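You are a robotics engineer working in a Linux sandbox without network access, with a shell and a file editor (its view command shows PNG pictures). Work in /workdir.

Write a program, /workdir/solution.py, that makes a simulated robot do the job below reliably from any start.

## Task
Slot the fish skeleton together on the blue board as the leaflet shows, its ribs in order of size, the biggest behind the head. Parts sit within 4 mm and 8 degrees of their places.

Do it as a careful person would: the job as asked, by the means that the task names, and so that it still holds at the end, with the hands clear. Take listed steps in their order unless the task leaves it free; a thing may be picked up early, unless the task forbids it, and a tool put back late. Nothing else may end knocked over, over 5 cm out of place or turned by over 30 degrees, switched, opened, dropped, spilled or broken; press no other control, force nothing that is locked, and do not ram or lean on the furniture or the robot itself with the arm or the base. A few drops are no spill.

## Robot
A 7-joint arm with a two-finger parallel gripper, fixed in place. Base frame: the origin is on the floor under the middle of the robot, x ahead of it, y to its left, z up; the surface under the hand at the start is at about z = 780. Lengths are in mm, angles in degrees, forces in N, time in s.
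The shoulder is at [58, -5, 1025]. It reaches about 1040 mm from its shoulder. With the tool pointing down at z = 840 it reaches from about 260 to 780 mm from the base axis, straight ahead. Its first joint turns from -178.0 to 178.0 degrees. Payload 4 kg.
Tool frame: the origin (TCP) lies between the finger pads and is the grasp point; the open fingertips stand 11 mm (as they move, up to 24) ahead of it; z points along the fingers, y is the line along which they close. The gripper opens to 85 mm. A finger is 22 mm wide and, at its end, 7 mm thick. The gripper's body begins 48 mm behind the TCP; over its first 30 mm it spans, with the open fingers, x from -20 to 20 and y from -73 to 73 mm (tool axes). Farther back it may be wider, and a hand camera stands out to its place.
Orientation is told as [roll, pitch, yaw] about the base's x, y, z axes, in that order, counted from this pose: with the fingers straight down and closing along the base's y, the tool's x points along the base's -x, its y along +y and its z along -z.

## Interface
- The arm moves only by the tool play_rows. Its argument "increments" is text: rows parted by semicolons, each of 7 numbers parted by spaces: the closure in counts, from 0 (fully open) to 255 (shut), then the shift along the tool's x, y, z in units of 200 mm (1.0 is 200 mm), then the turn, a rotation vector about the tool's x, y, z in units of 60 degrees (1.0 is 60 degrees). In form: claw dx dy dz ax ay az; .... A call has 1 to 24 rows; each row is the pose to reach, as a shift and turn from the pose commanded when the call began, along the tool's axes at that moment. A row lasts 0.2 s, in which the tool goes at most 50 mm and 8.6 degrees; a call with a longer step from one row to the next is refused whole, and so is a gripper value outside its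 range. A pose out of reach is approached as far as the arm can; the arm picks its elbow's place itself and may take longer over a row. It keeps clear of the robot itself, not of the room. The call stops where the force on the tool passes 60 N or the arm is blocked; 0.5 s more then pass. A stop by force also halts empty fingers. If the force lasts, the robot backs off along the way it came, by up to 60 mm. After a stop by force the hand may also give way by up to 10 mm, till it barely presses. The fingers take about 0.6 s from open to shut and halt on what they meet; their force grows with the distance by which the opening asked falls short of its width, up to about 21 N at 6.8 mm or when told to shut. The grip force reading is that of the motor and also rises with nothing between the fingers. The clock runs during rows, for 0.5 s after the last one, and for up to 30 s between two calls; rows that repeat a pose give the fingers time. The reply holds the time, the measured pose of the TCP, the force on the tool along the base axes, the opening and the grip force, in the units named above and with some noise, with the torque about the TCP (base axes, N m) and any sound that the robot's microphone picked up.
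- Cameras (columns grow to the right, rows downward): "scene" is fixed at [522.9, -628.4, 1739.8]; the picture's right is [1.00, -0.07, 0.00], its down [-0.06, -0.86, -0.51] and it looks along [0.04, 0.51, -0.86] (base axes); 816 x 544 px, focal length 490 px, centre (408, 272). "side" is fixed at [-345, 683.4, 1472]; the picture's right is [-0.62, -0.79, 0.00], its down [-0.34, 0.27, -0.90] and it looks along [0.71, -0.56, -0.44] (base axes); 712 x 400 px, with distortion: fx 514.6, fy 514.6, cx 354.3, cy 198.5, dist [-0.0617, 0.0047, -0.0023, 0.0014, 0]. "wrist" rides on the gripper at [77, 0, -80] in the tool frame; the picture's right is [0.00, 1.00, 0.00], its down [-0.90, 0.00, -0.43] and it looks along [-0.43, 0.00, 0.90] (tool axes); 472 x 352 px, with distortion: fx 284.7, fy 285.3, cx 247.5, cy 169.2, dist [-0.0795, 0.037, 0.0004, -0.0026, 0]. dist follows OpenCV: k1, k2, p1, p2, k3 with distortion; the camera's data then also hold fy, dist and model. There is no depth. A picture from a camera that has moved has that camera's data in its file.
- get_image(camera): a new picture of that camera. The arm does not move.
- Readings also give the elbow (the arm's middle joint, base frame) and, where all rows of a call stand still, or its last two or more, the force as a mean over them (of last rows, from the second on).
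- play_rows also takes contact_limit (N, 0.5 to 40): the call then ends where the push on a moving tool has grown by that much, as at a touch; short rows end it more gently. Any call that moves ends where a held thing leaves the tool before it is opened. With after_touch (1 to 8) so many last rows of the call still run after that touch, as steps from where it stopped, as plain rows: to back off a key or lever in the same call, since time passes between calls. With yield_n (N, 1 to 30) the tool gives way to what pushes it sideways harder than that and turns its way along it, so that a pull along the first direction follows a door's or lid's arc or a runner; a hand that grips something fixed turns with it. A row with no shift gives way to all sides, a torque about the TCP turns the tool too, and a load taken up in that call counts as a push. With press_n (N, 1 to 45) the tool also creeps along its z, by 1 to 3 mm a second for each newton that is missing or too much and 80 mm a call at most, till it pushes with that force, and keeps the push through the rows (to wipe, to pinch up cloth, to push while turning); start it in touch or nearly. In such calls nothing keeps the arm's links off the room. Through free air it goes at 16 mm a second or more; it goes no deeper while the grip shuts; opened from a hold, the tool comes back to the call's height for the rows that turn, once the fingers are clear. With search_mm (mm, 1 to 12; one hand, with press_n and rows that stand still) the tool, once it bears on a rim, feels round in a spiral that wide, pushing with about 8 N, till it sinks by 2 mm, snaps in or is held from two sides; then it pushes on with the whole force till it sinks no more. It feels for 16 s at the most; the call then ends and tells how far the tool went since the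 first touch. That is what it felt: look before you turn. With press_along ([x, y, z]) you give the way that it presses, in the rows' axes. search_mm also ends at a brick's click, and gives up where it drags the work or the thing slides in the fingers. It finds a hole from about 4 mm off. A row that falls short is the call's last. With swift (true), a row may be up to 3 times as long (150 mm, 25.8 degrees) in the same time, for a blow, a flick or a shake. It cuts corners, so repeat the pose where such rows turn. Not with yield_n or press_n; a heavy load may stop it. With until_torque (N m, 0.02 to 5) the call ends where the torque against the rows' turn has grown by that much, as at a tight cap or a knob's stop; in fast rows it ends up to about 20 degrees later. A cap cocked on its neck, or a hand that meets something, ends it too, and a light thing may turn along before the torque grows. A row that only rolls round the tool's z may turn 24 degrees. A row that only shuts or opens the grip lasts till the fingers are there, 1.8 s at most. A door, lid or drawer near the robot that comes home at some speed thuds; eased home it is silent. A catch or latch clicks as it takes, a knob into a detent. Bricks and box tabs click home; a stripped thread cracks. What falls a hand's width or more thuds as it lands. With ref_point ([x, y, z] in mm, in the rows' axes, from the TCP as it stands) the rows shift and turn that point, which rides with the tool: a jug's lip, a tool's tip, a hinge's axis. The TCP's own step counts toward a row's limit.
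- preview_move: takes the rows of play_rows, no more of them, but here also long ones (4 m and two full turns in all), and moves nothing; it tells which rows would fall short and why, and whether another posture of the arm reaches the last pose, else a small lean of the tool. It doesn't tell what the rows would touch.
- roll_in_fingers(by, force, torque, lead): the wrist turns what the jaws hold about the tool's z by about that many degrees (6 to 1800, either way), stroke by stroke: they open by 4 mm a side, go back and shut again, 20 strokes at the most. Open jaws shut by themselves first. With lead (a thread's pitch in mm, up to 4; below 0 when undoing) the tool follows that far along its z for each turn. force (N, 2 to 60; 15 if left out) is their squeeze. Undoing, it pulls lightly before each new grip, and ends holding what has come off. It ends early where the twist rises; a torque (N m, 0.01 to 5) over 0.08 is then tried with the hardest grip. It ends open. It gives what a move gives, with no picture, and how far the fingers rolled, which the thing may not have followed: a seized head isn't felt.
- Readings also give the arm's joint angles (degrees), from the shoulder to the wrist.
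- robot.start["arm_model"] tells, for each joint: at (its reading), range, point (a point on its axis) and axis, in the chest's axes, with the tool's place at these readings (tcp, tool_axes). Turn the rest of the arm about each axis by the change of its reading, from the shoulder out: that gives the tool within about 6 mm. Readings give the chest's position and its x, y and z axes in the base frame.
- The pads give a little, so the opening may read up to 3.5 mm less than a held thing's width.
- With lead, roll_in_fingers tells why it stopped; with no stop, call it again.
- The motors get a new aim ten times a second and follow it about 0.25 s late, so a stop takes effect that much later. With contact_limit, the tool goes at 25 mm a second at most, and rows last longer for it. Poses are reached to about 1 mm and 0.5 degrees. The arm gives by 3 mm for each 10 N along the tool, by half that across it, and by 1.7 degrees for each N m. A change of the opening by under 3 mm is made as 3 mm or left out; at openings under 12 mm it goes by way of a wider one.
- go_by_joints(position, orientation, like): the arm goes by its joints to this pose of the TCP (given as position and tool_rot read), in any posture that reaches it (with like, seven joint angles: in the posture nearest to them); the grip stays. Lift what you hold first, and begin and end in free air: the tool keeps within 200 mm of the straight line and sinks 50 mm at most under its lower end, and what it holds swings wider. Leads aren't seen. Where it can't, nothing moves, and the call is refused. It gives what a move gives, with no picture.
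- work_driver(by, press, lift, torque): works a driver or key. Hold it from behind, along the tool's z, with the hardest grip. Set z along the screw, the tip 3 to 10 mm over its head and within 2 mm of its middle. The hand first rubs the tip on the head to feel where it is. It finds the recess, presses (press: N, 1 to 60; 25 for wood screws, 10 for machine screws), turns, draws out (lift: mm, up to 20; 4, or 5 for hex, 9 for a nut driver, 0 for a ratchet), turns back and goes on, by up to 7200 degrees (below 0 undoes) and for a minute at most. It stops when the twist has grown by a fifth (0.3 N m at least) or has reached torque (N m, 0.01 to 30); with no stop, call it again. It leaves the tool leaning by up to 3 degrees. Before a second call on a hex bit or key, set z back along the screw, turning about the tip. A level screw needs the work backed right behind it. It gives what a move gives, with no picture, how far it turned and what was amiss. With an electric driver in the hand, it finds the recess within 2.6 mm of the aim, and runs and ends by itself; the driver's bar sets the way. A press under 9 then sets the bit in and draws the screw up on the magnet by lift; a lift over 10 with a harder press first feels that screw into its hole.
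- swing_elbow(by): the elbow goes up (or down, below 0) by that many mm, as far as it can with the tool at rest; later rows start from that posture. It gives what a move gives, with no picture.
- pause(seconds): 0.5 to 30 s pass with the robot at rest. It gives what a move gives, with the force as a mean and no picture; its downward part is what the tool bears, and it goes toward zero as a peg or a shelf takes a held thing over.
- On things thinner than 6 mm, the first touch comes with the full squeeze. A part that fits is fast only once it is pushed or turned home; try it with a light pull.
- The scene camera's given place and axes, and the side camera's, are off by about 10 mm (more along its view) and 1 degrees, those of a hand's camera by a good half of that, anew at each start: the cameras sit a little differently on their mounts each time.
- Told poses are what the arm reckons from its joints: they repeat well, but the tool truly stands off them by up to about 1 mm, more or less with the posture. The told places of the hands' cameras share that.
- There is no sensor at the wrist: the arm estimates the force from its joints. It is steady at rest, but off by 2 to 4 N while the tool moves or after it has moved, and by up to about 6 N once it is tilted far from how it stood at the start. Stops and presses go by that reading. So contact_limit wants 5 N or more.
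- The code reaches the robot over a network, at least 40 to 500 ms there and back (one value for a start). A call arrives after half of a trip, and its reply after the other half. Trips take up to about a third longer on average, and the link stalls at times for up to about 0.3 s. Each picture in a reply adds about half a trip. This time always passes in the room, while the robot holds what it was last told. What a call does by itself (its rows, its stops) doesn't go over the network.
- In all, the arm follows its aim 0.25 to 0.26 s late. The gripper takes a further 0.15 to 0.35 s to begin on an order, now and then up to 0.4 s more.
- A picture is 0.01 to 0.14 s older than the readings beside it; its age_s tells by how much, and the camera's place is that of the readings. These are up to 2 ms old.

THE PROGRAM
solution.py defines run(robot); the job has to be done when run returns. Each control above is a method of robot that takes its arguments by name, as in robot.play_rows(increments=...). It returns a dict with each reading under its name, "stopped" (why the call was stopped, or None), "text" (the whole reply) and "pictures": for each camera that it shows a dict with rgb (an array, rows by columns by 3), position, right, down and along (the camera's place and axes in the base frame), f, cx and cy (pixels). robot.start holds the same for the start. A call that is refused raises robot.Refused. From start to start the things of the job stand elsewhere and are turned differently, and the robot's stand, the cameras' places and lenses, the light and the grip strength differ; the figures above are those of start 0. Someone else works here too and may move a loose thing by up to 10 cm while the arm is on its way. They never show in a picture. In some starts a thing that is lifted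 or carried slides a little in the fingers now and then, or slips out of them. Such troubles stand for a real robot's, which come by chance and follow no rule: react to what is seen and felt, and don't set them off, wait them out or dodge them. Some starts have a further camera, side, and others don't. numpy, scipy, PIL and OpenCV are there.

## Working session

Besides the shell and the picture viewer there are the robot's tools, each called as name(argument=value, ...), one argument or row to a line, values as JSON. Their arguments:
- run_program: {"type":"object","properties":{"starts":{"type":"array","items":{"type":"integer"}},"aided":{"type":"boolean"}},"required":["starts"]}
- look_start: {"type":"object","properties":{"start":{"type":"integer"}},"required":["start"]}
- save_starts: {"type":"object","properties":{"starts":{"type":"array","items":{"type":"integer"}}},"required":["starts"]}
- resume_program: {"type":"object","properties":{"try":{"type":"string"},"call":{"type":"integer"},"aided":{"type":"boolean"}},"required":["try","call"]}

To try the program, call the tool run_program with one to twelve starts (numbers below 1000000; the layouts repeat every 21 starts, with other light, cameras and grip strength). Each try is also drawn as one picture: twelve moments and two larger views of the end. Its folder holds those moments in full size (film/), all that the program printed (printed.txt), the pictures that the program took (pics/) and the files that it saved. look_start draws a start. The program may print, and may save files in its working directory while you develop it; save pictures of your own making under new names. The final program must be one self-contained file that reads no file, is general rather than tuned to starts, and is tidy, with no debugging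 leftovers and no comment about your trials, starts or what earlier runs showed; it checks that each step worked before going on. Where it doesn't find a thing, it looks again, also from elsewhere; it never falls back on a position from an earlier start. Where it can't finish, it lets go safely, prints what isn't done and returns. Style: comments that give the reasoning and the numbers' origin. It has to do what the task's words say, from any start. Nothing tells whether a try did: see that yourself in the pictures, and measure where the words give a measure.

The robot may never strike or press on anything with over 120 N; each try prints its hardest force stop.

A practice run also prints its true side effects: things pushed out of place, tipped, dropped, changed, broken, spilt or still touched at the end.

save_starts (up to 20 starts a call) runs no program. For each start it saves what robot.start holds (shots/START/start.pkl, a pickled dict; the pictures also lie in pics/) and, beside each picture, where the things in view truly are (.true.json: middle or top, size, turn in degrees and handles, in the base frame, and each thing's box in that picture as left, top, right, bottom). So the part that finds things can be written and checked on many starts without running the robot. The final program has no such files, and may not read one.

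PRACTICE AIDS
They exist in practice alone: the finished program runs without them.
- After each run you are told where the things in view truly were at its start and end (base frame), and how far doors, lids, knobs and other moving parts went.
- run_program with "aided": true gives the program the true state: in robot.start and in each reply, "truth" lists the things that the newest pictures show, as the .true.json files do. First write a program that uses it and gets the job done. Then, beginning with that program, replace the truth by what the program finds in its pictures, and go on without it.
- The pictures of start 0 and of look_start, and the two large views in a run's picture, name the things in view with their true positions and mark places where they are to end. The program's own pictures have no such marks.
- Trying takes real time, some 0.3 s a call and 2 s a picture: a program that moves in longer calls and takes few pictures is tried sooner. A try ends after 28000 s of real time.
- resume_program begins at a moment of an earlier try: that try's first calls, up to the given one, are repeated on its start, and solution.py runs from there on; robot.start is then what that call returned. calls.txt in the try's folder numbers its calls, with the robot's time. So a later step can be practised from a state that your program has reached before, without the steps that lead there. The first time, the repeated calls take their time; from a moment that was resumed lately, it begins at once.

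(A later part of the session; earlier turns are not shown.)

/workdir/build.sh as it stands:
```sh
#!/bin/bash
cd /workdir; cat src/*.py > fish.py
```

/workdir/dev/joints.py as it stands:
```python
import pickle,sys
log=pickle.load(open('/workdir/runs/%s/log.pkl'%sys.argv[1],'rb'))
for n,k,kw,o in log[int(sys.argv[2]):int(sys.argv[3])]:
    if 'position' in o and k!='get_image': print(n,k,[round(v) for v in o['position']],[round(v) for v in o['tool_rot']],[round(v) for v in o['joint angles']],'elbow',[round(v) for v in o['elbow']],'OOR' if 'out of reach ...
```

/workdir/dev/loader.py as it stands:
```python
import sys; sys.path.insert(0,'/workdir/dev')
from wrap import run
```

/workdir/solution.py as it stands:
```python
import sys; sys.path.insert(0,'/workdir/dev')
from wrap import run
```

```bash
cd /workdir && ./build.sh && cp dev/loader.py solution.py && cat > dev/inject.json <<'E'
{"241": [["prop", "travel", 0.6]], "238": [["backbone", "travel", 0.4]], "211": [["backbone","travel",0.15]], "222": [["backbone","travel",0.65]], "245": [["backbone","travel",0.9]], "262": [["backbone","travel",0.3]]}
E
cat dev/wrap.py | head -120
```

```text
import sys; sys.path.insert(0,'/workdir')
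import numpy as np, time, pickle, types
from scipy.spatial.transform import Rotation
np.set_printoptions(precision=2,suppress=True,linewidth=200)
fish=types.ModuleType('fish'); src=open('/workdir/fish.py').read(); exec(compile(src,'/workdir/fish.py','exec'),fish.__dict__); sys.modules['fish']=fish
STD=('position','tool_rot','wrist_force','moment','width','gripper_force','joint','elbow','chest','time_s','truth')
import json,os
JOBS=[]; _init=fish.Job.__init__
def _keep(self,robot): _init(self,robot); JOBS.append(self)
fish.Job.__init__=_keep
PLAN=json.load(open('/workdir/dev/inject.json')).get(os.getcwd().split('start')[-1],[])
import state
_pinit=fish.Planner.__init__
def _planner(self,scene,part,due,random=None):
    if part.base is scene.table or scene.held: state.dump(scene,'state_%d.pkl'%fish.SPY.n,scene.parts.index(part))
    _pinit(self,scene,part,due,random)
fish.Planner.__init__=_planner
def is_held(t):
    h=JOBS[-1].scene.held if JOBS else None
    return h is not None and h.name.split()[0] in t['name'] and ('rib' not in t['name'] or max(t['size'])==h.plate.high[1])
class Spy:
    def __init__(s,r): s._r=r; s.start=r.start; s.Refused=r.Refused; s.n=0; s.t=0; s.log=[(0,'start',{},r.start)]; s.last=r.start; s.things={}
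    def watch(s,o):
        R=Rotation.from_euler('xyz',s.last['tool_rot'],degrees=True).as_matrix()@np.diag([-1.,1,-1]); p=np.array(s.last['position'])
        for t in o.get('truth') or []:
            if 'centre' not in t: continue
            key=(t['name'],tuple(sorted(t['size']))) if t['name']=='fish rib' else (t['name'],)
            c=np.array(t['centre']); old=s.things.setdefault(key,[]); loc=R.T@(c-p)
            now=dict(c=c,yaw=t.get('yaw') or 0,tilt=t.get('tilt') or 0,loc=loc,held=s.last['width']<70 and np.linalg.norm(loc)<100 and abs(loc[1])<4.5 and abs(loc[0])<55 and is_held(t) and min(t['size'])<7 and bool(JOBS and JOBS[-1].arm.holding))
            limit=2 if t['name'] in ('forked prop','plywood seaweed','slotted block') else 1
            d=lambda i:min(np.linalg.norm(old[i]['c']-c),np.linalg.norm(old[i]['loc']-loc)+5 if old[i]['held'] else 1e9)
            k=min(range(len(old)),key=d,default=None)
            if k is None or (d(k)>150 and len(old)<limit):
                old.append(now)
                if 'rib' not in t['name'] and 'prop' not in t['name'] and 'weed' not in t['name']: print('   TRUTH',t['name'],c,t.get('yaw'))
                continue
            w=old[k]; name=t['name']+(' %d'%max(t['size']) if 'rib' in t['name'] else '')
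            if now['held'] and w['held']:
                if np.linalg.norm(w['loc']-loc)>2.4: print('   [%d] TRUTH IN HAND'%s.n,name,w['loc'],'->',loc,'yaw',now['yaw'],'tilt',now['tilt']); old[k]=now
                else: w['c'],w['yaw'],w['tilt']=c,now['yaw'],now['tilt']
            elif now['held']: old[k]=now; print('   [%d] TRUTH HELD'%s.n,name,loc,'at',c,'yaw',now['yaw'],'tilt',now['tilt'])
            elif w['held']: old[k]=now; print('   [%d] TRUTH LEFT'%s.n,name,'at',c,'yaw',now['yaw'],'tilt',now['tilt'],t.get('foot_top_z'))
            elif np.linalg.norm(w['c']-c)>1.8 or (now['tilt']<60 and abs((w['yaw']-now['yaw']+90)%180-90)>1.5) or abs(w['tilt']-now['tilt'])>1.5:
                print('   [%d] TRUTH MOVED'%s.n,name,w['c'],w['yaw'],'->',c,now['yaw'],'tilt',now['tilt']); old[k]=now
    def inject(s,kw):
        job=JOBS[-1] if JOBS else None
        for item in list(PLAN):
            if item[0]=='move' and job and s.n>=item[1] and kw['increments'].count(';')>=8 and 'contact_limit' not in kw and 'press_n' not in kw:
                b=job.scene.bases[item[2]]; b.place=fish.flat(item[3],item[4])@b.place@fish.flat(yaw=item[5]); PLAN.remove(item); print('   [%d] INJECTED'%(s.n+1),item)
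        if not job or not PLAN or job.scene.held is None or not job.arm.holding: return False
        rows=kw['increments'].split('; ')
        for item in PLAN:
            name,kind,frac=item[:3]
            if job.scene.held.name!=name or len(rows)<8 or 'press_n' in kw: continue
            last=np.array(rows[-1].split(),float)
            R=job.arm.aim[:3,:3]; d=R@last[1:4]*200
            if (kind=='travel' and np.hypot(*d[:2])>90) or (kind=='down' and 'contact_limit' in kw and d[2]<-40):
                k=min(int(frac*len(rows)),len(rows)-1); rows=(rows+[rows[-1]]*3)[:k+3][:24]
                claw=job.arm.claw_for(job.arm.width+8)
                kw['increments']='; '.join(rows[:k]+['%d '%claw+r.split(' ',1)[1] for r in rows[k:]]); kw.pop('contact_limit',None)
                PLAN.remove(item); print('   [%d] INJECTED'%(s.n+1),item); return True
        return False
    def __getattr__(s,k):
        f=getattr(s._r,k)
        def g(**kw):
            hit=k=='play_rows' and s.inject(kw)
            o=f(**kw)
            if hit: o=dict(o,stopped='the held thing left the tool (injected)')
            s.n+=1; s.t=o.get('time_s',s.t)
            if 'position' in o: s.last=o
            s.log.append((s.n,k,kw,o))
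            s.watch(o)
            if k!='get_image':
                extra=[l[:200] for l in o.get('text','').split('\n') if l.strip() and not l.startswith(STD)]
                if extra and not (len(extra)==1 and extra[0].startswith('mean force')): print('   [%d] TEXT'%s.n,extra,flush=True)
            return o
        return g
def fmt(x):
    if isinstance(x,(float,np.floating)): return '%.2f'%x
    if isinstance(x,(tuple,list)): return '('+', '.join(fmt(v) for v in x)+')'
    return str(x)
def run(robot,main=None):
    global print
    out=open('notes.txt','w')
    import builtins
    print=lambda *a,**k: builtins.print(*a,file=out,flush=True)
    spy=Spy(robot); t0=time.time(); print('plan',PLAN,os.getcwd())
    fish.note=lambda *a: print('[%d %.0fs]'%(spy.n,spy.t),*[fmt(x) for x in a],flush=True)
    fish.SPY=spy
    try: (main or fish.run)(spy)
    except SystemExit: pass
    except Exception as e:
        import traceback; print(traceback.format_exc()); builtins.print('CRASH',repr(e))
    finally:
        pickle.dump(spy.log,open('log.pkl','wb')); print('real time %.0f s, cpu %.0f s'%(time.time()-t0,time.process_time()))
```

run_program(
  starts=[238,241,211,222,245,262],
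  aided=true,
)

```text
start 238: the program ran to its end; ended at 357 s after 173 calls; force stops 0; side effects: none; picture: runs/030_start238/film.png
truly, at the start (base frame, mm): fish backbone middle [819.0, 59.0, 838.0], turned -90.0 degrees; fish rib middle [536.0, 390.0, 833.0], turned -83.0 degrees; fish rib middle [541.0, 352.0, 855.0], turned -83.0 degrees; fish rib middle [545.0, 315.0, 819.0], turned -83.0 degrees; fish rib middle [550.0, 277.0, 842.0], turned -83.0 degrees; fish rib middle [554.0, 239.0, 828.0], turned -83.0 degrees; forked prop middle [621.0, 369.0, 829.0], turned -83.0 degrees; plywood seaweed middle [631.0, 285.0, 821.0], turned -83.0 degrees; fish rib middle [591.0, -292.0, 846.0], turned -112.0 degrees; fish rib middle [577.0, -327.0, 823.0], turned -112.0 degrees; fish rib middle [563.0, -362.0, 851.0], turned -112.0 degrees; fish rib middle [549.0, -397.0, 837.0], turned -112.0 degrees; forked prop middle [663.0, -333.0, 829.0], turned -112.0 degrees; plywood seaweed middle [631.0, -412.0, 821.0], turned -112.0 degrees; slotted block middle [599.0, -356.0, 789.0], turned -112.0 degrees; blue display board middle [632.0, 0.0, 789.0], turned -90.0 degrees
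truly, at the end (base frame, mm): fish backbone middle [726.0, 21.0, 795.0], turned -92.0 degrees; fish rib middle [536.0, 390.0, 833.0], turned -83.0 degrees; fish rib middle [541.0, 352.0, 855.0], turned -83.0 degrees; fish rib middle [545.0, 315.0, 819.0], turned -83.0 degrees; fish rib middle [550.0, 277.0, 842.0], turned -83.0 degrees; fish rib middle [554.0, 239.0, 828.0], turned -83.0 degrees; forked prop middle [633.0, 158.0, 830.0], turned -90.0 degrees; plywood seaweed middle [580.0, -75.0, 821.0], turned 90.0 degrees; fish rib middle [591.0, -292.0, 846.0], turned -112.0 degrees; fish rib middle [577.0, -327.0, 823.0], turned -112.0 degrees; fish rib middle [563.0, -362.0, 851.0], turned -112.0 degrees; fish rib middle [549.0, -398.0, 837.0], turned -112.0 degrees; forked prop middle [632.0, -158.0, 829.0], turned -90.0 degrees; plywood seaweed middle [684.0, 75.0, 821.0], turned 90.0 degrees; blue display board middle [632.0, 0.0, 789.0], turned -90.0 degrees; grooved strip middle [821.0, 55.0, 789.0], turned -90.0 degrees
Not in place: backbone, rib 1, rib 2, rib 3, rib 4, rib 5, rib 6, rib 7, rib 8, rib 9.

start 241: the program ran to its end; ended at 1839 s after 805 calls; force stops 0; side effects: none; picture: runs/030_start241/film.png
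truly, at the start (base frame, mm): fish backbone middle [554.0, -531.0, 838.0], turned -134.0 degrees; fish rib middle [632.0, -73.0, 833.0], turned -130.0 degrees; fish rib middle [607.0, -102.0, 855.0], turned -130.0 degrees; fish rib middle [583.0, -131.0, 819.0], turned -130.0 degrees; fish rib middle [558.0, -160.0, 842.0], turned -130.0 degrees; fish rib middle [534.0, -189.0, 828.0], turned -130.0 degrees; forked prop middle [674.0, -150.0, 829.0], turned -130.0 degrees; plywood seaweed middle [620.0, -215.0, 821.0], turned -130.0 degrees; fish rib middle [117.0, -622.0, 846.0], turned -147.0 degrees; fish rib middle [85.0, -643.0, 823.0], turned -147.0 degrees; fish rib middle [53.0, -663.0, 851.0], turned -147.0 degrees; fish rib middle [21.0, -684.0, 837.0], turned -147.0 degrees; forked prop middle [151.0, -697.0, 829.0], turned -147.0 degrees; plywood seaweed middle [80.0, -744.0, 821.0], turned -147.0 degrees; slotted block middle [86.0, -680.0, 789.0], turned -147.0 degrees; blue display board middle [412.0, -482.0, 789.0], turned -135.0 degrees
truly, at the end (base frame, mm): fish backbone middle [415.0, -479.0, 879.0], turned -135.0 degrees; fish rib middle [392.0, -503.0, 878.0], turned -135.0 degrees; fish rib middle [487.0, -407.0, 878.0], turned -135.0 degrees; fish rib middle [335.0, -560.0, 878.0], turned -134.0 degrees; fish rib middle [430.0, -465.0, 878.0], turned -135.0 degrees; fish rib middle [373.0, -522.0, 878.0], turned -135.0 degrees; forked prop middle [524.0, -371.0, 829.0], turned -135.0 degrees; plywood seaweed middle [322.0, -498.0, 821.0], turned 45.0 degrees; fish rib middle [449.0, -446.0, 878.0], turned -135.0 degrees; fish rib middle [354.0, -541.0, 878.0], turned -135.0 degrees; fish rib middle [468.0, -427.0, 878.0], turned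 -135.0 degrees; fish rib middle [411.0, -484.0, 878.0], turned -135.0 degrees; forked prop middle [300.0, -594.0, 829.0], turned -135.0 degrees; plywood seaweed middle [-133.0, -861.0, 802.0], turned -153.0 degrees; blue display board middle [412.0, -482.0, 789.0], turned -135.0 degrees; grooved strip middle [550.0, -534.0, 789.0], turned -134.0 degrees
Not in place: seaweed.

start 211: the program ran to its end; ended at 759 s after 365 calls; force stops 0; side effects: none; picture: runs/030_start211/film.png
truly, at the start (base frame, mm): fish backbone middle [772.0, -115.0, 838.0], turned -86.0 degrees; fish rib middle [474.0, 337.0, 833.0], turned -86.0 degrees; fish rib middle [477.0, 299.0, 855.0], turned -86.0 degrees; fish rib middle [480.0, 261.0, 819.0], turned -86.0 degrees; fish rib middle [483.0, 223.0, 842.0], turned -86.0 degrees; fish rib middle [486.0, 185.0, 828.0], turned -86.0 degrees; forked prop middle [559.0, 312.0, 829.0], turned -86.0 degrees; plywood seaweed middle [565.0, 227.0, 821.0], turned -86.0 degrees; fish rib middle [474.0, -432.0, 846.0], turned -65.0 degrees; fish rib middle [490.0, -466.0, 823.0], turned -65.0 degrees; fish rib middle [506.0, -500.0, 851.0], turned -65.0 degrees; fish rib middle [522.0, -535.0, 837.0], turned -65.0 degrees; forked prop middle [553.0, -408.0, 829.0], turned -65.0 degrees; plywood seaweed middle [589.0, -485.0, 821.0], turned -65.0 degrees; blue display board middle [582.0, -100.0, 789.0], turned -90.0 degrees
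truly, at the end (base frame, mm): fish backbone middle [581.0, -95.0, 879.0], turned -90.0 degrees; fish rib middle [582.0, -129.0, 878.0], turned -90.0 degrees; fish rib middle [581.0, 6.0, 878.0], turned -90.0 degrees; fish rib middle [581.0, -210.0, 878.0], turned -90.0 degrees; fish rib middle [581.0, -75.0, 878.0], turned -90.0 degrees; fish rib middle [582.0, -156.0, 878.0], turned -90.0 degrees; forked prop middle [582.0, 58.0, 829.0], turned -90.0 degrees; plywood seaweed middle [530.0, -175.0, 821.0], turned 90.0 degrees; fish rib middle [581.0, -48.0, 878.0], turned -90.0 degrees; fish rib middle [582.0, -183.0, 878.0], turned -90.0 degrees; fish rib middle [581.0, -21.0, 878.0], turned -90.0 degrees; fish rib middle [582.0, -102.0, 878.0], turned -90.0 degrees; forked prop middle [582.0, -258.0, 829.0], turned -90.0 degrees; plywood seaweed middle [634.0, -26.0, 821.0], turned -90.0 degrees; blue display board middle [582.0, -100.0, 789.0], turned -90.0 degrees; grooved strip middle [772.0, -119.0, 789.0], turned -86.0 degrees
The skeleton is complete.

start 222: the program ran to its end; ended at 852 s after 391 calls; force stops 0; side effects: none; picture: runs/030_start222/film.png
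truly, at the start (base frame, mm): fish backbone middle [758.0, -90.0, 838.0], turned -94.0 degrees; fish rib middle [608.0, 358.0, 833.0], turned -120.0 degrees; fish rib middle [589.0, 325.0, 855.0], turned -120.0 degrees; fish rib middle [570.0, 292.0, 819.0], turned -120.0 degrees; fish rib middle [551.0, 259.0, 842.0], turned -120.0 degrees; fish rib middle [532.0, 227.0, 828.0], turned -120.0 degrees; forked prop middle [663.0, 290.0, 829.0], turned -120.0 degrees; plywood seaweed middle [621.0, 216.0, 821.0], turned -120.0 degrees; fish rib middle [585.0, -392.0, 846.0], turned -128.0 degrees; fish rib middle [562.0, -422.0, 823.0], turned -128.0 degrees; fish rib middle [539.0, -452.0, 851.0], turned -128.0 degrees; fish rib middle [516.0, -482.0, 837.0], turned -128.0 degrees; forked prop middle [643.0, -451.0, 829.0], turned -128.0 degrees; plywood seaweed middle [591.0, -519.0, 821.0], turned -128.0 degrees; blue display board middle [582.0, -100.0, 789.0], turned -90.0 degrees; slotted block middle [576.0, -457.0, 789.0], turned -128.0 degrees
truly, at the end (base frame, mm): fish backbone middle [583.0, -95.0, 879.0], turned -90.0 degrees; fish rib middle [582.0, -129.0, 878.0], turned -90.0 degrees; fish rib middle [583.0, 6.0, 878.0], turned -90.0 degrees; fish rib middle [582.0, -210.0, 878.0], turned -90.0 degrees; fish rib middle [583.0, -75.0, 878.0], turned -90.0 degrees; fish rib middle [583.0, -156.0, 878.0], turned -90.0 degrees; forked prop middle [583.0, 58.0, 829.0], turned -90.0 degrees; plywood seaweed middle [530.0, -175.0, 821.0], turned 90.0 degrees; fish rib middle [583.0, -48.0, 878.0], turned -90.0 degrees; fish rib middle [583.0, -183.0, 878.0], turned -90.0 degrees; fish rib middle [583.0, -21.0, 878.0], turned -90.0 degrees; fish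 rib middle [583.0, -102.0, 878.0], turned -90.0 degrees; forked prop middle [582.0, -258.0, 829.0], turned -90.0 degrees; plywood seaweed middle [634.0, -25.0, 821.0], turned -90.0 degrees; blue display board middle [582.0, -100.0, 789.0], turned -90.0 degrees; grooved strip middle [758.0, -95.0, 789.0], turned -94.0 degrees
The skeleton is complete.

start 245: the program ran to its end; ended at 754 s after 340 calls; force stops 0; side effects: none; picture: runs/030_start245/film.png
truly, at the start (base frame, mm): fish backbone middle [769.0, -6.0, 838.0], turned -85.0 degrees; fish rib middle [624.0, 414.0, 833.0], turned -107.0 degrees; fish rib middle [613.0, 378.0, 855.0], turned -107.0 degrees; fish rib middle [602.0, 342.0, 819.0], turned -107.0 degrees; fish rib middle [591.0, 305.0, 842.0], turned -107.0 degrees; fish rib middle [580.0, 269.0, 828.0], turned -107.0 degrees; forked prop middle [693.0, 361.0, 829.0], turned -107.0 degrees; plywood seaweed middle [668.0, 279.0, 821.0], turned -107.0 degrees; fish rib middle [577.0, -300.0, 846.0], turned -90.0 degrees; fish rib middle [577.0, -338.0, 823.0], turned -90.0 degrees; fish rib middle [577.0, -376.0, 851.0], turned -90.0 degrees; fish rib middle [576.0, -414.0, 837.0], turned -90.0 degrees; forked prop middle [659.0, -313.0, 829.0], turned -90.0 degrees; plywood seaweed middle [658.0, -398.0, 821.0], turned -90.0 degrees; slotted block middle [632.0, 332.0, 789.0], turned -107.0 degrees
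truly, at the end (base frame, mm): fish backbone middle [632.0, -46.0, 879.0], turned -90.0 degrees; fish rib middle [632.0, -79.0, 878.0], turned -90.0 degrees; fish rib middle [633.0, 56.0, 878.0], turned -90.0 degrees; fish rib middle [632.0, -160.0, 878.0], turned -90.0 degrees; fish rib middle [632.0, -25.0, 878.0], turned -90.0 degrees; fish rib middle [632.0, -106.0, 878.0], turned -90.0 degrees; forked prop middle [632.0, 108.0, 829.0], turned -90.0 degrees; plywood seaweed middle [580.0, -125.0, 821.0], turned 90.0 degrees; fish rib middle [632.0, 2.0, 878.0], turned -90.0 degrees; fish rib middle [632.0, -133.0, 878.0], turned -90.0 degrees; fish rib middle [633.0, 29.0, 878.0], turned -90.0 degrees; fish rib middle [633.0, -52.0, 878.0], turned -90.0 degrees; forked prop middle [632.0, -208.0, 829.0], turned -90.0 degrees; plywood seaweed middle [684.0, 24.0, 821.0], turned 90.0 degrees; blue display board middle [632.0, -50.0, 789.0], turned -90.0 degrees; grooved strip middle [769.0, -11.0, 789.0], turned -85.0 degrees
The skeleton is complete.

start 262: the program ran to its end; ended at 7650 s after 2870 calls; force stops 0; side effects: none; picture: runs/030_start262/film.png
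truly, at the start (base frame, mm): fish backbone middle [554.0, -531.0, 838.0], turned -134.0 degrees; fish rib middle [632.0, -73.0, 833.0], turned -130.0 degrees; fish rib middle [607.0, -102.0, 855.0], turned -130.0 degrees; fish rib middle [583.0, -131.0, 819.0], turned -130.0 degrees; fish rib middle [558.0, -160.0, 842.0], turned -130.0 degrees; fish rib middle [534.0, -189.0, 828.0], turned -130.0 degrees; forked prop middle [674.0, -150.0, 829.0], turned -130.0 degrees; plywood seaweed middle [620.0, -215.0, 821.0], turned -130.0 degrees; fish rib middle [117.0, -622.0, 846.0], turned -147.0 degrees; fish rib middle [85.0, -643.0, 823.0], turned -147.0 degrees; fish rib middle [53.0, -663.0, 851.0], turned -147.0 degrees; fish rib middle [21.0, -684.0, 837.0], turned -147.0 degrees; forked prop middle [151.0, -697.0, 829.0], turned -147.0 degrees; plywood seaweed middle [80.0, -744.0, 821.0], turned -147.0 degrees; blue display board middle [412.0, -482.0, 789.0], turned -135.0 degrees
truly, at the end (base frame, mm): fish backbone middle [303.0, -559.0, 801.0], turned 133.0 degrees; fish rib middle [632.0, -73.0, 833.0], turned -130.0 degrees; fish rib middle [607.0, -102.0, 855.0], turned -130.0 degrees; fish rib middle [583.0, -131.0, 819.0], turned -130.0 degrees; fish rib middle [558.0, -160.0, 842.0], turned -130.0 degrees; fish rib middle [534.0, -189.0, 828.0], turned -130.0 degrees; forked prop middle [542.0, -398.0, 830.0], turned -143.0 degrees; plywood seaweed middle [326.0, -498.0, 821.0], turned 37.0 degrees; fish rib middle [117.0, -622.0, 846.0], turned -147.0 degrees; fish rib middle [85.0, -643.0, 823.0], turned -147.0 degrees; fish rib middle [53.0, -663.0, 851.0], turned -147.0 degrees; fish rib middle [21.0, -684.0, 837.0], turned -147.0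 degrees; forked prop middle [676.0, -705.0, 783.0], turned 177.0 degrees; plywood seaweed middle [509.0, -490.0, 821.0], turned -142.0 degrees; blue display board middle [417.0, -494.0, 789.0], turned -143.0 degrees; grooved strip middle [579.0, -571.0, 789.0], turned -148.0 degrees
Not in place: prop, backbone, rib 1, rib 2, rib 3, rib 4, rib 5, rib 6, rib 7, rib 8, rib 9.
```

```bash
cd /workdir && for s in 238 241; do echo "=== $s"; grep -vE "follow |seen |not found|TEXT" runs/030_start$s/notes.txt | cut -c1-170 | awk '/INJECTED/{f=1} f' | head -70; done
```

```text
=== 238
   [143] INJECTED ['backbone', 'travel', 0.4]
   [143] TRUTH LEFT fish backbone at [726.  21. 795.] yaw -92.0 tilt 78 [780.0, 811.0]
[143 296s] TROUBLE it slipped out of the fingers
[162 333s] still there backbone 0.23
[162 333s] FOUND backbone [725.71  30.23 798.7 ] [725.62  22.42 794.61] [-0.98  0.03  0.21] [0.21 0.   0.98] 0.87 (0.86, 0.87, 0.27, 0.50, 0.42, 0.21)
[162 333s] no drag 0
[162 333s] PART rib 1
[162 333s] PART rib 2
[162 333s] PART rib 3
[162 333s] PART rib 4
[162 333s] PART rib 5
[162 333s] PART rib 6
[162 333s] PART rib 7
[162 333s] PART rib 8
[162 333s] PART rib 9
[165 347s] PART prop
[165 347s] PART prop
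[165 347s] PART seaweed
[165 347s] PART seaweed
[165 347s] PART backbone
[165 347s] no drag 0
[165 347s] PART rib 1
[165 347s] PART rib 2
[165 347s] PART rib 3
[165 347s] PART rib 4
[165 347s] PART rib 5
[165 347s] PART rib 6
[165 347s] PART rib 7
[165 347s] PART rib 8
[165 347s] PART rib 9
[167 350s] PART prop
[167 350s] PART prop
[167 350s] PART seaweed
[167 350s] PART seaweed
[167 350s] PART backbone
[167 350s] no drag 0
[167 350s] PART rib 1
[167 350s] PART rib 2
[167 350s] PART rib 3
[167 350s] PART rib 4
[167 350s] PART rib 5
[167 350s] PART rib 6
[167 350s] PART rib 7
[167 350s] PART rib 8
[167 350s] PART rib 9
[169 352s] PART prop
[169 352s] PART prop
[169 352s] PART seaweed
[169 352s] PART seaweed
[169 352s] PART backbone
[169 352s] no drag 0
[169 352s] PART rib 1
[169 352s] PART rib 2
[169 352s] PART rib 3
[169 352s] PART rib 4
[169 352s] PART rib 5
[169 352s] PART rib 6
[169 352s] PART rib 7
[169 352s] PART rib 8
[169 352s] PART rib 9
[173 357s] NOT DONE (backbone, rib 1, rib 2, rib 3, rib 4, rib 5, rib 6, rib 7, rib 8, rib 9)
real time 386 s, cpu 34 s
=== 241
   [48] INJECTED ['prop', 'travel', 0.6]
   [48] TRUTH LEFT forked prop at [ 628. -333.  798.] yaw -135.0 tilt 95 [775.0, 822.0]
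[48 113s] TROUBLE it slipped out of the fingers
[67 148s] still there prop 0.06
[67 148s] FOUND prop [ 624.52 -330.06  799.72] [ 627.39 -332.48  797.83] [ 0.7  -0.71 -0.08] [-0.71 -0.7  -0.  ] 0.96 (0.96, 0.46, 0.06)
[67 148s] grip prop faces [-0.87  0.    0.5 ] [0.5  0.   0.87] 0.00 (71.69, 8.00, None)
[73 173s] gripped 6.10 6.00 (-3.40, -0.50, 1.10)
   [74] TRUTH HELD forked prop [-0.02 -0.43 16.4 ] at [ 628. -333.  823.] yaw -135.0 tilt 94
[74 175s] lay down [ 450.19 -237.96  814.59] [ 0.   -0.74 -0.67]
   [76] TRUTH IN HAND forked prop [-0.02 -0.43 16.4 ] -> [ 2.38  0.3  17.19] yaw 91.0 tilt 109
   [81] TRUTH LEFT forked prop at [ 452. -258.  794.] yaw 104.0 tilt 93 [776.0, 812.0]
   [82] TRUTH MOVED forked prop [ 452. -258.  794.] 104.0 -> [ 452. -254.  783.] -156.0 tilt 90
[93 220s] still there prop 0.27
[93 220s] FOUND prop [ 458.17 -251.6   787.9 ] [ 452.68 -253.62  782.64] [-0.97 -0.25 -0.  ] [ 0. -0. -1.] 1.00 (1.00, 1.00, 0.85, 0.61, 1.00, 1.00)
[93 220s] grip prop edges [ 0.    0.74 -0.67] [ 0.   -0.67 -0.74] 0 (29.01, 3.41, board)
[98 243s] bed True True 0.62
[100 245s] gripped 29.60 28.31 (-2.50, -2.30, -1.10)
   [101] TRUTH HELD forked prop [13.89 -0.71 43.11] at [ 453. -253.  809.] yaw -110.0 tilt 90
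[108 265s] entered 0.00 11.65 (-3.90, -2.10, 2.00) True
[110 270s] gauged 1.45
[112 274s] entered 0 9.90 (-4.20, -2.90, 1.30) True
[113 275s] pushed 9.80 (-4.10, -3.80, -0.50) True
[114 276s] TROUBLE the prop didn't go home
[115 278s] lay down [ 596.09 -353.91  805.8 ] [ 0.48  0.48 -0.74]
   [120] TRUTH LEFT forked prop at [ 624. -325.  783.] yaw -150.0 tilt 90 [780.0, 786.0]
[133 326s] still there prop 0.99
[133 326s] FOUND prop [ 623.96 -324.69  783.21] [-0.72 -0.7   0.01] [ 0.   -0.01 -1.  ] 0.99
[133 326s] grip prop edges [ 0.    0.74 -0.67] [ 0.   -0.67 -0.74] 0 (28.41, 3.41, board)
[138 343s] bed True True 0.62
[140 345s] gripped 29.60 28.31 (0.70, -0.70, 0.40)
   [141] TRUTH HELD forked prop [14.04  0.   43.59] at [ 624. -324.  808.] yaw -126.0 tilt 90
[148 365s] entered 0.00 10.77 (-3.10, -2.90, 0.40) True
[150 371s] gauged 0.87
[152 374s] entered 0 12.60 (-3.10, -2.70, 0.40) True
[154 378s] entered 0.70 6.20 (-1.50, -2.30, 1.00) False
[155 379s] pushed -0.50 (-1.30, -2.70, 6.00) False
   [156] TRUTH LEFT forked prop at [ 524. -371.  830.] yaw -135.0 tilt 0 [785.0, 874.0]
[162 394s] PART prop
[162 394s] grip prop faces [ 0. -0. -1.] [1. 0. 0.] 0.00 (2.35, 8.00, board)
[168 407s] gripped 6.10 6.00 (-2.30, 0.10, 1.80)
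   [169] TRUTH HELD forked prop [ 0.45  0.55 38.9 ] at [ 151. -698.  854.] yaw -147.0 tilt 0
[176 423s] entered 0.00 10.79 (-1.10, -0.20, 0.10) True
[178 426s] gauged 0.29
[180 429s] entered 0 11.90 (-3.10, 0.20, -0.40) True
[182 432s] entered 0.70 6.10 (-4.60, -1.70, 1.00) False
[183 433s] pushed -0.40 (-1.90, -1.60, 4.10) False
   [184] TRUTH LEFT forked prop at [ 300. -594.  830.] yaw -135.0 tilt 0 [785.0, 874.0]
[187 439s] PART seaweed
[187 439s] grip seaweed faces [ 0.  0. -1.] [-1.  0.  0.] 0.00 (4.39, 8.00, board)
[194 456s] gripped 6.10 6.00 (-1.70, -0.80, 0.70)
   [195] TRUTH HELD plywood seaweed [ 0.29 -0.33 30.3 ] at [ 620. -214.  846.] yaw -130.0 tilt 0
[203 477s] entered 0.00 6.59 (-2.30, -1.90, 1.20) False
[204 478s] pushed -0.21 (-2.00, 0.10, 4.20) False
   [205] TRUTH LEFT plywood seaweed at [ 322. -498.  821.] yaw 45.0 tilt 0 [785.0, 857.0]
[208 485s] PART seaweed
[208 485s] grip seaweed faces [ 0.17 -0.   -0.98] [0.98 0.   0.17] 0.00 (8.37, 6.02, board)
[214 499s] gripped 6.10 6.00 (-0.90, -0.40, 0.50)
   [215] TRUTH HELD plywood seaweed [-7.66  0.06 54.5 ] at [  79. -743.  821.] yaw -147.0 tilt 0
   [216] TRUTH LEFT plywood seaweed at [-135. -862.  805.] yaw -152.0 tilt 66 [768.0, 842.0]
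[216 502s] TROUBLE it slipped out of the fingers
   [217] TRUTH MOVED plywood seaweed [-135. -862.  805.] -152.0 -> [-133. -861.  802.] -153.0 tilt 73
[232 533s] still there seaweed 0.04
[306 715s] still there seaweed 0.04
[368 865s] PART backbone
[371 875s] grip backbone faces [ 0. -0. -1.] [1. 0. 0.] 1.50 (4.70, 8.00, board)
[377 890s] gripped 6.10 6.00 (-3.30, -1.60, -0.60)
   [378] TRUTH HELD fish backbone [7.44 0.49 6.16] at [ 552. -530.  863.] yaw -134.0 tilt 1
[385 903s] entered 0.00 38.69 (-0.90, -1.40, -0.70) False
[386 906s] pushed -0.01 (-2.90, -2.60, 3.80) False
   [387] TRUTH LEFT fish backbone at [ 415. -479.  879.] yaw -135.0 tilt 0 [826.0, 932.0]
```

View /workdir/runs/030_start262/film.png

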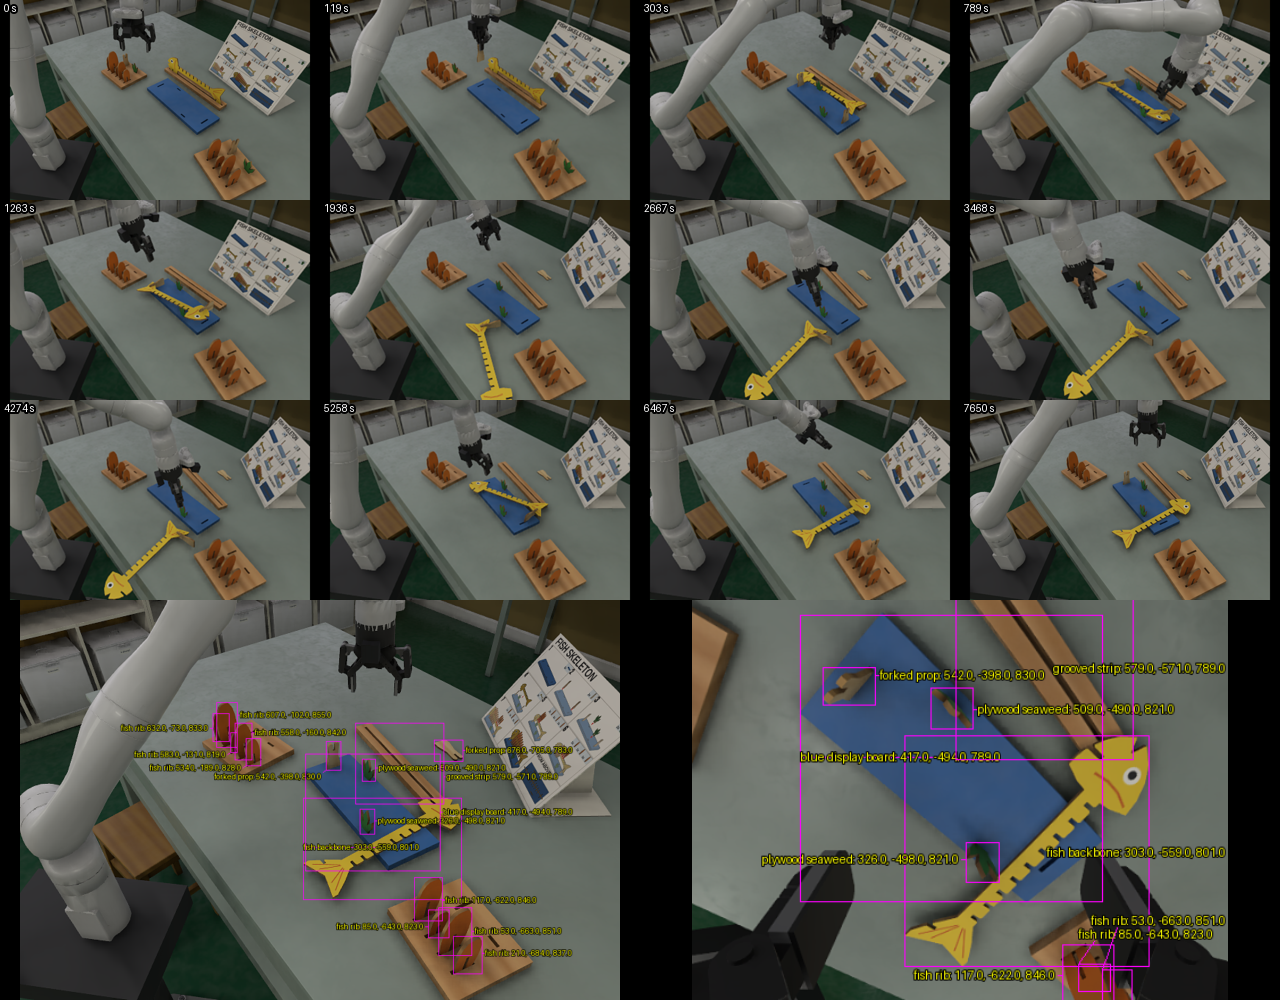

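```bash
cd /workdir && grep -n "" runs/030_start241/notes.txt | awk -F'[][ ]' '{print}' | sed -n '/\[208 /,/\[235 /p' | cut -c1-220 | head -60; tail -2 runs/030_start241/notes.txt; tail -2 runs/030_start262/notes.txt; python3 dev/joints.py runs/030_start241 208 218
```

```text
114:[208 485s] follow board [ 0.4  -0.86] 0.18 0.99
115:[208 485s] seen seaweed 0.65 0.80 1.00
116:[208 485s] PART seaweed
117:[208 485s] grip seaweed faces [ 0.17 -0.   -0.98] [0.98 0.   0.17] 0.00 (8.37, 6.02, board)
118:[210 490s] follow block of 4 ribs [-0.5  -0.65] -0.02 0.76
119:[214 499s] gripped 6.10 6.00 (-0.90, -0.40, 0.50)
120:   [215] TRUTH HELD plywood seaweed [-7.66  0.06 54.5 ] at [  79. -743.  821.] yaw -147.0 tilt 0
121:   [216] TRUTH LEFT plywood seaweed at [-135. -862.  805.] yaw -152.0 tilt 66 [768.0, 842.0]
122:   [216] TEXT ['stopped in row 5: the held thing left the tool; the commanded pose is now the measured one']
123:[216 502s] TROUBLE it slipped out of the fingers
124:   [217] TRUTH MOVED plywood seaweed [-135. -862.  805.] -152.0 -> [-133. -861.  802.] -153.0 tilt 73
125:[221 510s] follow block of 4 ribs [0.57 0.32] -0.14 0.87
126:[221 510s] seen rib 2 0.27 0.98 0.82
127:[221 510s] seen rib 3 0.72 0.77 0.98
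128:[221 510s] seen rib 5 0.14 0.12 0.62
129:[221 510s] seen rib 8 0.32 1.60 0.81
130:   [223] TEXT ['out of reach, approached as far as the arm can: row 1']
131:[232 533s] still there seaweed 0.04
132:   [236] TEXT ['out of reach, approached as far as the arm can: row 1']
133:   [260] TEXT ['out of reach, approached as far as the arm can: row 1']
134:   [278] TEXT ['out of reach, approached as far as the arm can: row 1']
135:   [292] TEXT ['out of reach, approached as far as the arm can: row 1']
136:   [297] TEXT ['out of reach, approached as far as the arm can: row 1']
137:[306 715s] still there seaweed 0.04
138:   [329] TEXT ['out of reach, approached as far as the arm can: row 1']
139:   [334] TEXT ['out of reach, approached as far as the arm can: row 1']
140:   [343] TEXT ['out of reach, approached as far as the arm can: row 1']
141:   [349] TEXT ['out of reach, approached as far as the arm can: row 1']
142:   [356] TEXT ['out of reach, approached as far as the arm can: row 1']
143:[368 865s] PART backbone
144:[371 875s] follow strip [-0.26  0.19] -0.02 0.99
145:[371 875s] grip backbone faces [ 0. -0. -1.] [1. 0. 0.] 1.50 (4.70, 8.00, board)
146:[373 882s] follow strip [-0.  -0.4] 0.15 0.82
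147:[377 890s] gripped 6.10 6.00 (-3.30, -1.60, -0.60)
148:   [378] TRUTH HELD fish backbone [7.44 0.49 6.16] at [ 552. -530.  863.] yaw -134.0 tilt 1
149:[380 895s] follow board [-0.    0.23] -0.08 0.99
150:[383 899s] follow board [ 0.   -0.13] -0.01 0.99
151:[385 903s] entered 0.00 38.69 (-0.90, -1.40, -0.70) False
152:[386 906s] pushed -0.01 (-2.90, -2.60, 3.80) False
153:   [387] TRUTH LEFT fish backbone at [ 415. -479.  879.] yaw -135.0 tilt 0 [826.0, 932.0]
154:[390 912s] follow board [-0.7  -0.24] -0.13 0.99
155:[390 912s] seen backbone 0.61 0.46 1.00
156:[390 912s] PART rib 1
157:[390 912s] grip rib 1 faces [ 0. -0. -1.] [1. 0. 0.] 0.00 (6.02, 8.00, board)
158:[392 918s] follow block of 5 ribs [0.34 0.86] -0.13 0.83
159:[396 925s] gripped 6.10 6.00 (-2.50, -1.80, 2.30)
160:   [397] TRUTH HELD fish rib 140 [-1.18  0.42 64.6 ] at [ 607. -102.  881.] yaw -130.0 tilt 0
161:[399 931s] follow board [0.  0.4] 0.12 1.00
162:[402 934s] follow board [-0.35  0.14] 0.01 0.81
163:[404 938s] entered 0.00 77.79 (-2.50, -1.00, 1.40) False
164:[405 943s] pushed -0.11 (-2.60, -1.40, 2.10) False
165:   [406] TRUTH LEFT fish rib 140 at [ 486. -407.  878.] yaw -135.0 tilt 0 [808.0, 948.0]
166:[409 948s] follow board [ 0.42 -0.59] -0.04 0.99
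167:[409 948s] seen rib 1 0.31 0.41 0.91
168:[409 948s] PART rib 2
169:[409 948s] grip rib 2 faces [ 0. -0. -1.] [1. 0. 0.] 0.00 (5.14, 8.00, board)
170:[411 953s] follow block of 4 ribs [-0.23  0.44] 0.11 0.86
171:[415 960s] gripped 6.10 6.00 (-2.30, -3.90, 0.50)
172:   [416] TRUTH HELD fish rib 131 [ 0.21 -0.41 62.2 ] at [  53. -663.  875.] yaw -147.0 tilt 0
173:[418 966s] follow board [-0.29  0.3 ] 0.11 0.95
[805 1838s] NOT DONE (seaweed)
real time 1727 s, cpu 130 s
[2870 7650s] NOT DONE (prop, backbone, rib 1, rib 2, rib 3, rib 4, rib 5, rib 6, rib 7, rib 8, rib 9)
real time 7393 s, cpu 976 sTraceback (most recent call last):
  File "/workdir/dev/joints.py", line 2, in <module>
    log=pickle.load(open('/workdir/runs/%s/log.pkl'%sys.argv[1],'rb'))
                    ~~~~^^^^^^^^^^^^^^^^^^^^^^^^^^^^^^^^^^^^^^^^^^^^^
FileNotFoundError: [Errno 2] No such file or directory: '/workdir/runs/runs/030_start241/log.pkl'
```

```bash
cd /workdir && grep -vE "follow |seen |not found|TEXT|PART rib" runs/030_start262/notes.txt | cut -c1-170 | head -130
```

```text
plan [['backbone', 'travel', 0.3]] /workdir/runs/030_start262
   TRUTH fish backbone [ 554. -531.  838.] -134.0
   TRUTH blue display board [ 412. -482.  789.] -135.0
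   TRUTH slotted block [ 607. -152.  789.] -130.0
   TRUTH grooved strip [ 551. -534.  789.] -134.0
   TRUTH slotted block [  86. -680.  789.] -147.0
[24 62s] calibrated [ 1.29  3.84 -1.76] [ 0.5   0.49 -0.32] [ 410.86 -482.45  797.94] 44.93 1.00
[27 71s] identify ((strip, 0.51), (strip, 0.97))
[29 75s] identify ((block of 5 ribs, 0.39), (block of 5 ribs, 0.45), (block of 4 ribs, 0.42), (block of 4 ribs, 0.69))
[33 83s] block again 0.77
[35 90s] identify ((block of 5 ribs, 0.41), (block of 5 ribs, 0.76))
[39 99s] block again 0.69
[39 99s] rib margins [222.  52. 190.  97.  83. 247.  57. 164. 141.]
[39 99s] PART prop
[39 99s] grip prop faces [ 0. -0. -1.] [1. 0. 0.] 0.00 (3.04, 8.00, board)
[45 114s] gripped 6.10 6.00 (0.40, 0.20, 1.10)
   [46] TRUTH HELD forked prop [ 0.06  0.12 39.  ] at [ 674. -150.  855.] yaw -130.0 tilt 0
[53 132s] entered 0.00 13.06 (0.50, 0.90, 1.00) True
[55 136s] gauged -0.24
[57 139s] entered 0 7.10 (2.90, -0.10, 2.00) False
[58 140s] pushed 0.20 (-0.80, 1.70, 4.70) False
   [59] TRUTH LEFT forked prop at [ 523. -371.  830.] yaw -135.0 tilt 0 [785.0, 874.0]
[64 152s] PART prop
[64 152s] grip prop faces [ 0. -0. -1.] [1. 0. 0.] 0.00 (2.35, 8.00, board)
[70 165s] gripped 6.10 6.00 (-0.30, -0.30, 1.00)
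   [71] TRUTH HELD forked prop [-0.3  -0.47 38.2 ] at [ 152. -698.  854.] yaw -147.0 tilt 0
[78 181s] entered 0.00 6.36 (0.10, 0.60, 0.40) False
[79 183s] pushed 0.06 (1.00, 1.40, 4.70) False
   [80] TRUTH LEFT forked prop at [ 300. -594.  830.] yaw -135.0 tilt 0 [785.0, 874.0]
[83 189s] PART seaweed
[83 189s] grip seaweed faces [ 0.  0. -1.] [-1.  0.  0.] 0.00 (4.40, 8.00, board)
[90 207s] gripped 6.10 6.00 (1.10, -0.20, 1.20)
   [91] TRUTH HELD plywood seaweed [ 0.6  -0.4  29.31] at [ 619. -214.  847.] yaw -130.0 tilt 0
[99 229s] entered 0.00 6.86 (1.70, -0.30, 2.60) False
[100 230s] pushed -0.04 (2.00, 0.70, 4.20) False
   [101] TRUTH LEFT plywood seaweed at [ 321. -499.  821.] yaw 45.0 tilt 0 [785.0, 857.0]
[104 238s] PART seaweed
[104 238s] grip seaweed faces [ 0.21 -0.   -0.98] [0.98 0.   0.21] 0.00 (9.10, 5.83, board)
[110 252s] gripped 6.10 6.00 (-0.10, -1.00, 0.90)
   [111] TRUTH HELD plywood seaweed [-5.31 -0.57 29.75] at [  80. -743.  846.] yaw -147.0 tilt 0
[118 270s] entered 0.00 6.36 (1.50, -0.90, 1.20) False
[119 272s] pushed -0.04 (1.30, 1.20, 3.30) False
   [120] TRUTH LEFT plywood seaweed at [ 500. -466.  821.] yaw -135.0 tilt 0 [785.0, 857.0]
[123 278s] PART backbone
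[125 282s] grip backbone faces [ 0. -0. -1.] [1. 0. 0.] 1.50 (4.71, 8.00, board)
[131 297s] gripped 6.10 6.00 (1.30, 0.10, -0.30)
   [132] TRUTH HELD fish backbone [ 7.11 -0.17  6.77] at [ 552. -530.  863.] yaw -134.0 tilt 1
   [133] INJECTED ['backbone', 'travel', 0.3]
   [133] TRUTH LEFT fish backbone at [ 500. -500.  801.] yaw -127.0 tilt 90 [798.0, 804.0]
   [133] TRUTH MOVED blue display board [ 412. -482.  789.] -135.0 -> [ 410. -483.  789.] -135.0 tilt 0
[133 301s] TROUBLE it slipped out of the fingers
[152 338s] still there backbone 0.14
[164 373s] still there backbone 0.21
[164 373s] FOUND backbone [ 505.27 -494.    803.15] [ 498.77 -500.14  801.33] [-0.79  0.61  0.  ] [ 0. -0.  1.] 0.85 (0.85, 0.54, 0.53, 0.49, 0.21, 0.16)
[164 373s] grip backbone edges [-0.42 -0.91  0.  ] [-0.91  0.42  0.  ] 0 (60.65, 3.87, board)
[169 395s] bed True False -2
   [171] TRUTH MOVED fish backbone [ 500. -500.  801.] -127.0 -> [ 498. -499.  801.] -128.0 tilt 90
[171 398s] gripped 27.90 28.00 (0.20, 0.30, 4.50)
   [172] TRUTH HELD fish backbone [12.47 -0.42 31.31] at [ 500. -499.  825.] yaw -128.0 tilt 90
[181 425s] entered 0.00 39.06 (-0.50, -1.90, -3.30) False
   [182] TRUTH MOVED forked prop [ 300. -594.  830.] -135.0 -> [ 300. -596.  830.] -135.0 tilt 2
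[182 430s] pushed 0.26 (-1.40, -1.90, 1.00) False
   [183] TRUTH LEFT fish backbone at [ 407. -486.  879.] yaw 45.0 tilt 0 [826.0, 932.0]
   [183] TRUTH MOVED forked prop [ 300. -596.  830.] -135.0 -> [ 299. -595.  829.] -135.0 tilt 0
   [184] TRUTH MOVED fish backbone [ 407. -486.  879.] 45.0 -> [ 370. -448.  848.] 51.0 tilt 67
   [184] TRUTH MOVED forked prop [ 523. -371.  830.] -135.0 -> [ 506. -353.  819.] -134.0 tilt 68
   [184] TRUTH MOVED plywood seaweed [ 321. -499.  821.] 45.0 -> [ 320. -501.  822.] 45.0 tilt 4
   [184] TRUTH MOVED forked prop [ 299. -595.  829.] -135.0 -> [ 308. -597.  837.] -129.0 tilt 66
[222 528s] still there prop 0.11
[222 528s] still there prop 0.48
[222 528s] still there seaweed 0.20
[222 528s] still there backbone 0.15
[222 528s] FOUND prop [ 511.24 -358.63  822.87] [ 505.54 -354.26  818.89] [-0.65  0.66  0.37] [ 0.7   0.72 -0.06] 0.85 (0.85, 0.62, 0.53, 0.56, 0.85, 0.62, 0.53, 0.56)
[222 528s] still there prop 0.48
[222 528s] still there seaweed 0.20
[222 528s] still there backbone 0.15
[234 572s] still there prop 0.27
[234 572s] still there seaweed 0.28
[234 572s] still there backbone 0.10
[234 572s] FOUND prop [ 315.67 -603.8   838.9 ] [ 307.97 -597.75  836.13] [-0.68  0.59  0.43] [-0.63 -0.77  0.06] 0.83 (0.52, 0.83, 0.65, 0.08)
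[234 572s] still there seaweed 0.28
[234 572s] still there backbone 0.10
[248 618s] still there seaweed 0.39
[248 618s] still there backbone 0.11
[261 658s] still there seaweed 0.38
[261 658s] still there backbone 0.19
[273 694s] still there seaweed 0.45
[273 694s] still there backbone 0.08
[285 730s] still there seaweed 0.50
[285 730s] still there backbone 0.05
[298 766s] still there seaweed 0.31
[298 766s] still there backbone 0.12
[310 802s] still there seaweed 0.37
[310 802s] still there backbone 0.07
[322 837s] still there seaweed 0.26
[322 837s] still there backbone 0.11
[335 876s] still there seaweed 0.34
[335 876s] still there backbone 0.10
[347 914s] still there seaweed 0.25
[347 914s] still there backbone 0.11
[358 949s] still there seaweed 0.37
[358 949s] still there backbone 0.10
[358 949s] FOUND backbone [ 344.83 -513.07  945.15] [ 353.65 -498.38  959.14] [-0.77  0.56  0.29] [ 0.31  0.74 -0.6 ] 0.55 (0.55, 0.10, 0.06, 0.06)
[358 949s] still there seaweed 0.35
[371 988s] still there seaweed 0.33
[384 1023s] still there seaweed 0.53
[389 1037s] PART prop
[389 1037s] grip prop faces [-0.44  0.   -0.9 ] [-0.9   0.    0.44] -2.00 (11.77, 8.00, board)
   [394] TRUTH MOVED fish backbone [ 370. -448.  848.] 51.0 -> [ 368. -446.  847.] 51.0 tilt 70
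   [394] TRUTH MOVED forked prop [ 506. -353.  819.] -134.0 -> [ 505. -353.  818.] -134.0 tilt 71
   [394] TRUTH MOVED forked prop [ 308. -597.  837.] -129.0 -> [ 307. -596.  841.] -129.0 tilt 69
   [395] TRUTH MOVED fish backbone [ 368. -446.  847.] 51.0 -> [ 368. -444.  841.] 51.0 tilt 89
   [395] TRUTH MOVED forked prop [ 505. -353.  818.] -134.0 -> [ 507. -353.  813.] -135.0 tilt 90
   [395] TRUTH MOVED plywood seaweed [ 320. -501.  822.] 45.0 -> [ 319. -499.  821.] 45.0 tilt 3
   [395] TRUTH MOVED forked prop [ 307. -596.  841.] -129.0 -> [ 312. -593.  864.] -129.0 tilt 86
[395 1063s] TROUBLE the fingers met something beside the prop
   [397] TRUTH MOVED fish backbone [ 368. -444.  841.] 51.0 -> [ 369. -444.  841.] 51.0 tilt 87
   [397] TRUTH MOVED forked prop [ 312. -593.  864.] -129.0 -> [ 313. -594.  862.] -129.0 tilt 85
[413 1107s] still there prop 0.37
[413 1107s] still there seaweed 0.15
[413 1107s] still there backbone 0.08
[413 1107s] FOUND prop [ 512.16 -356.95  816.66] [ 507.18 -353.55  812.63] [-0.71  0.71  0.01] [ 0.7   0.7  -0.17] 0.89 (0.89, 0.59, 0.89)
[413 1107s] still there seaweed 0.15
[413 1107s] still there backbone 0.08
[425 1144s] still there seaweed 0.30
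[425 1144s] still there backbone 0.11
[437 1179s] still there seaweed 0.16
[437 1179s] still there backbone 0.11
[449 1214s] still there seaweed 0.30
[449 1214s] still there backbone 0.11
```

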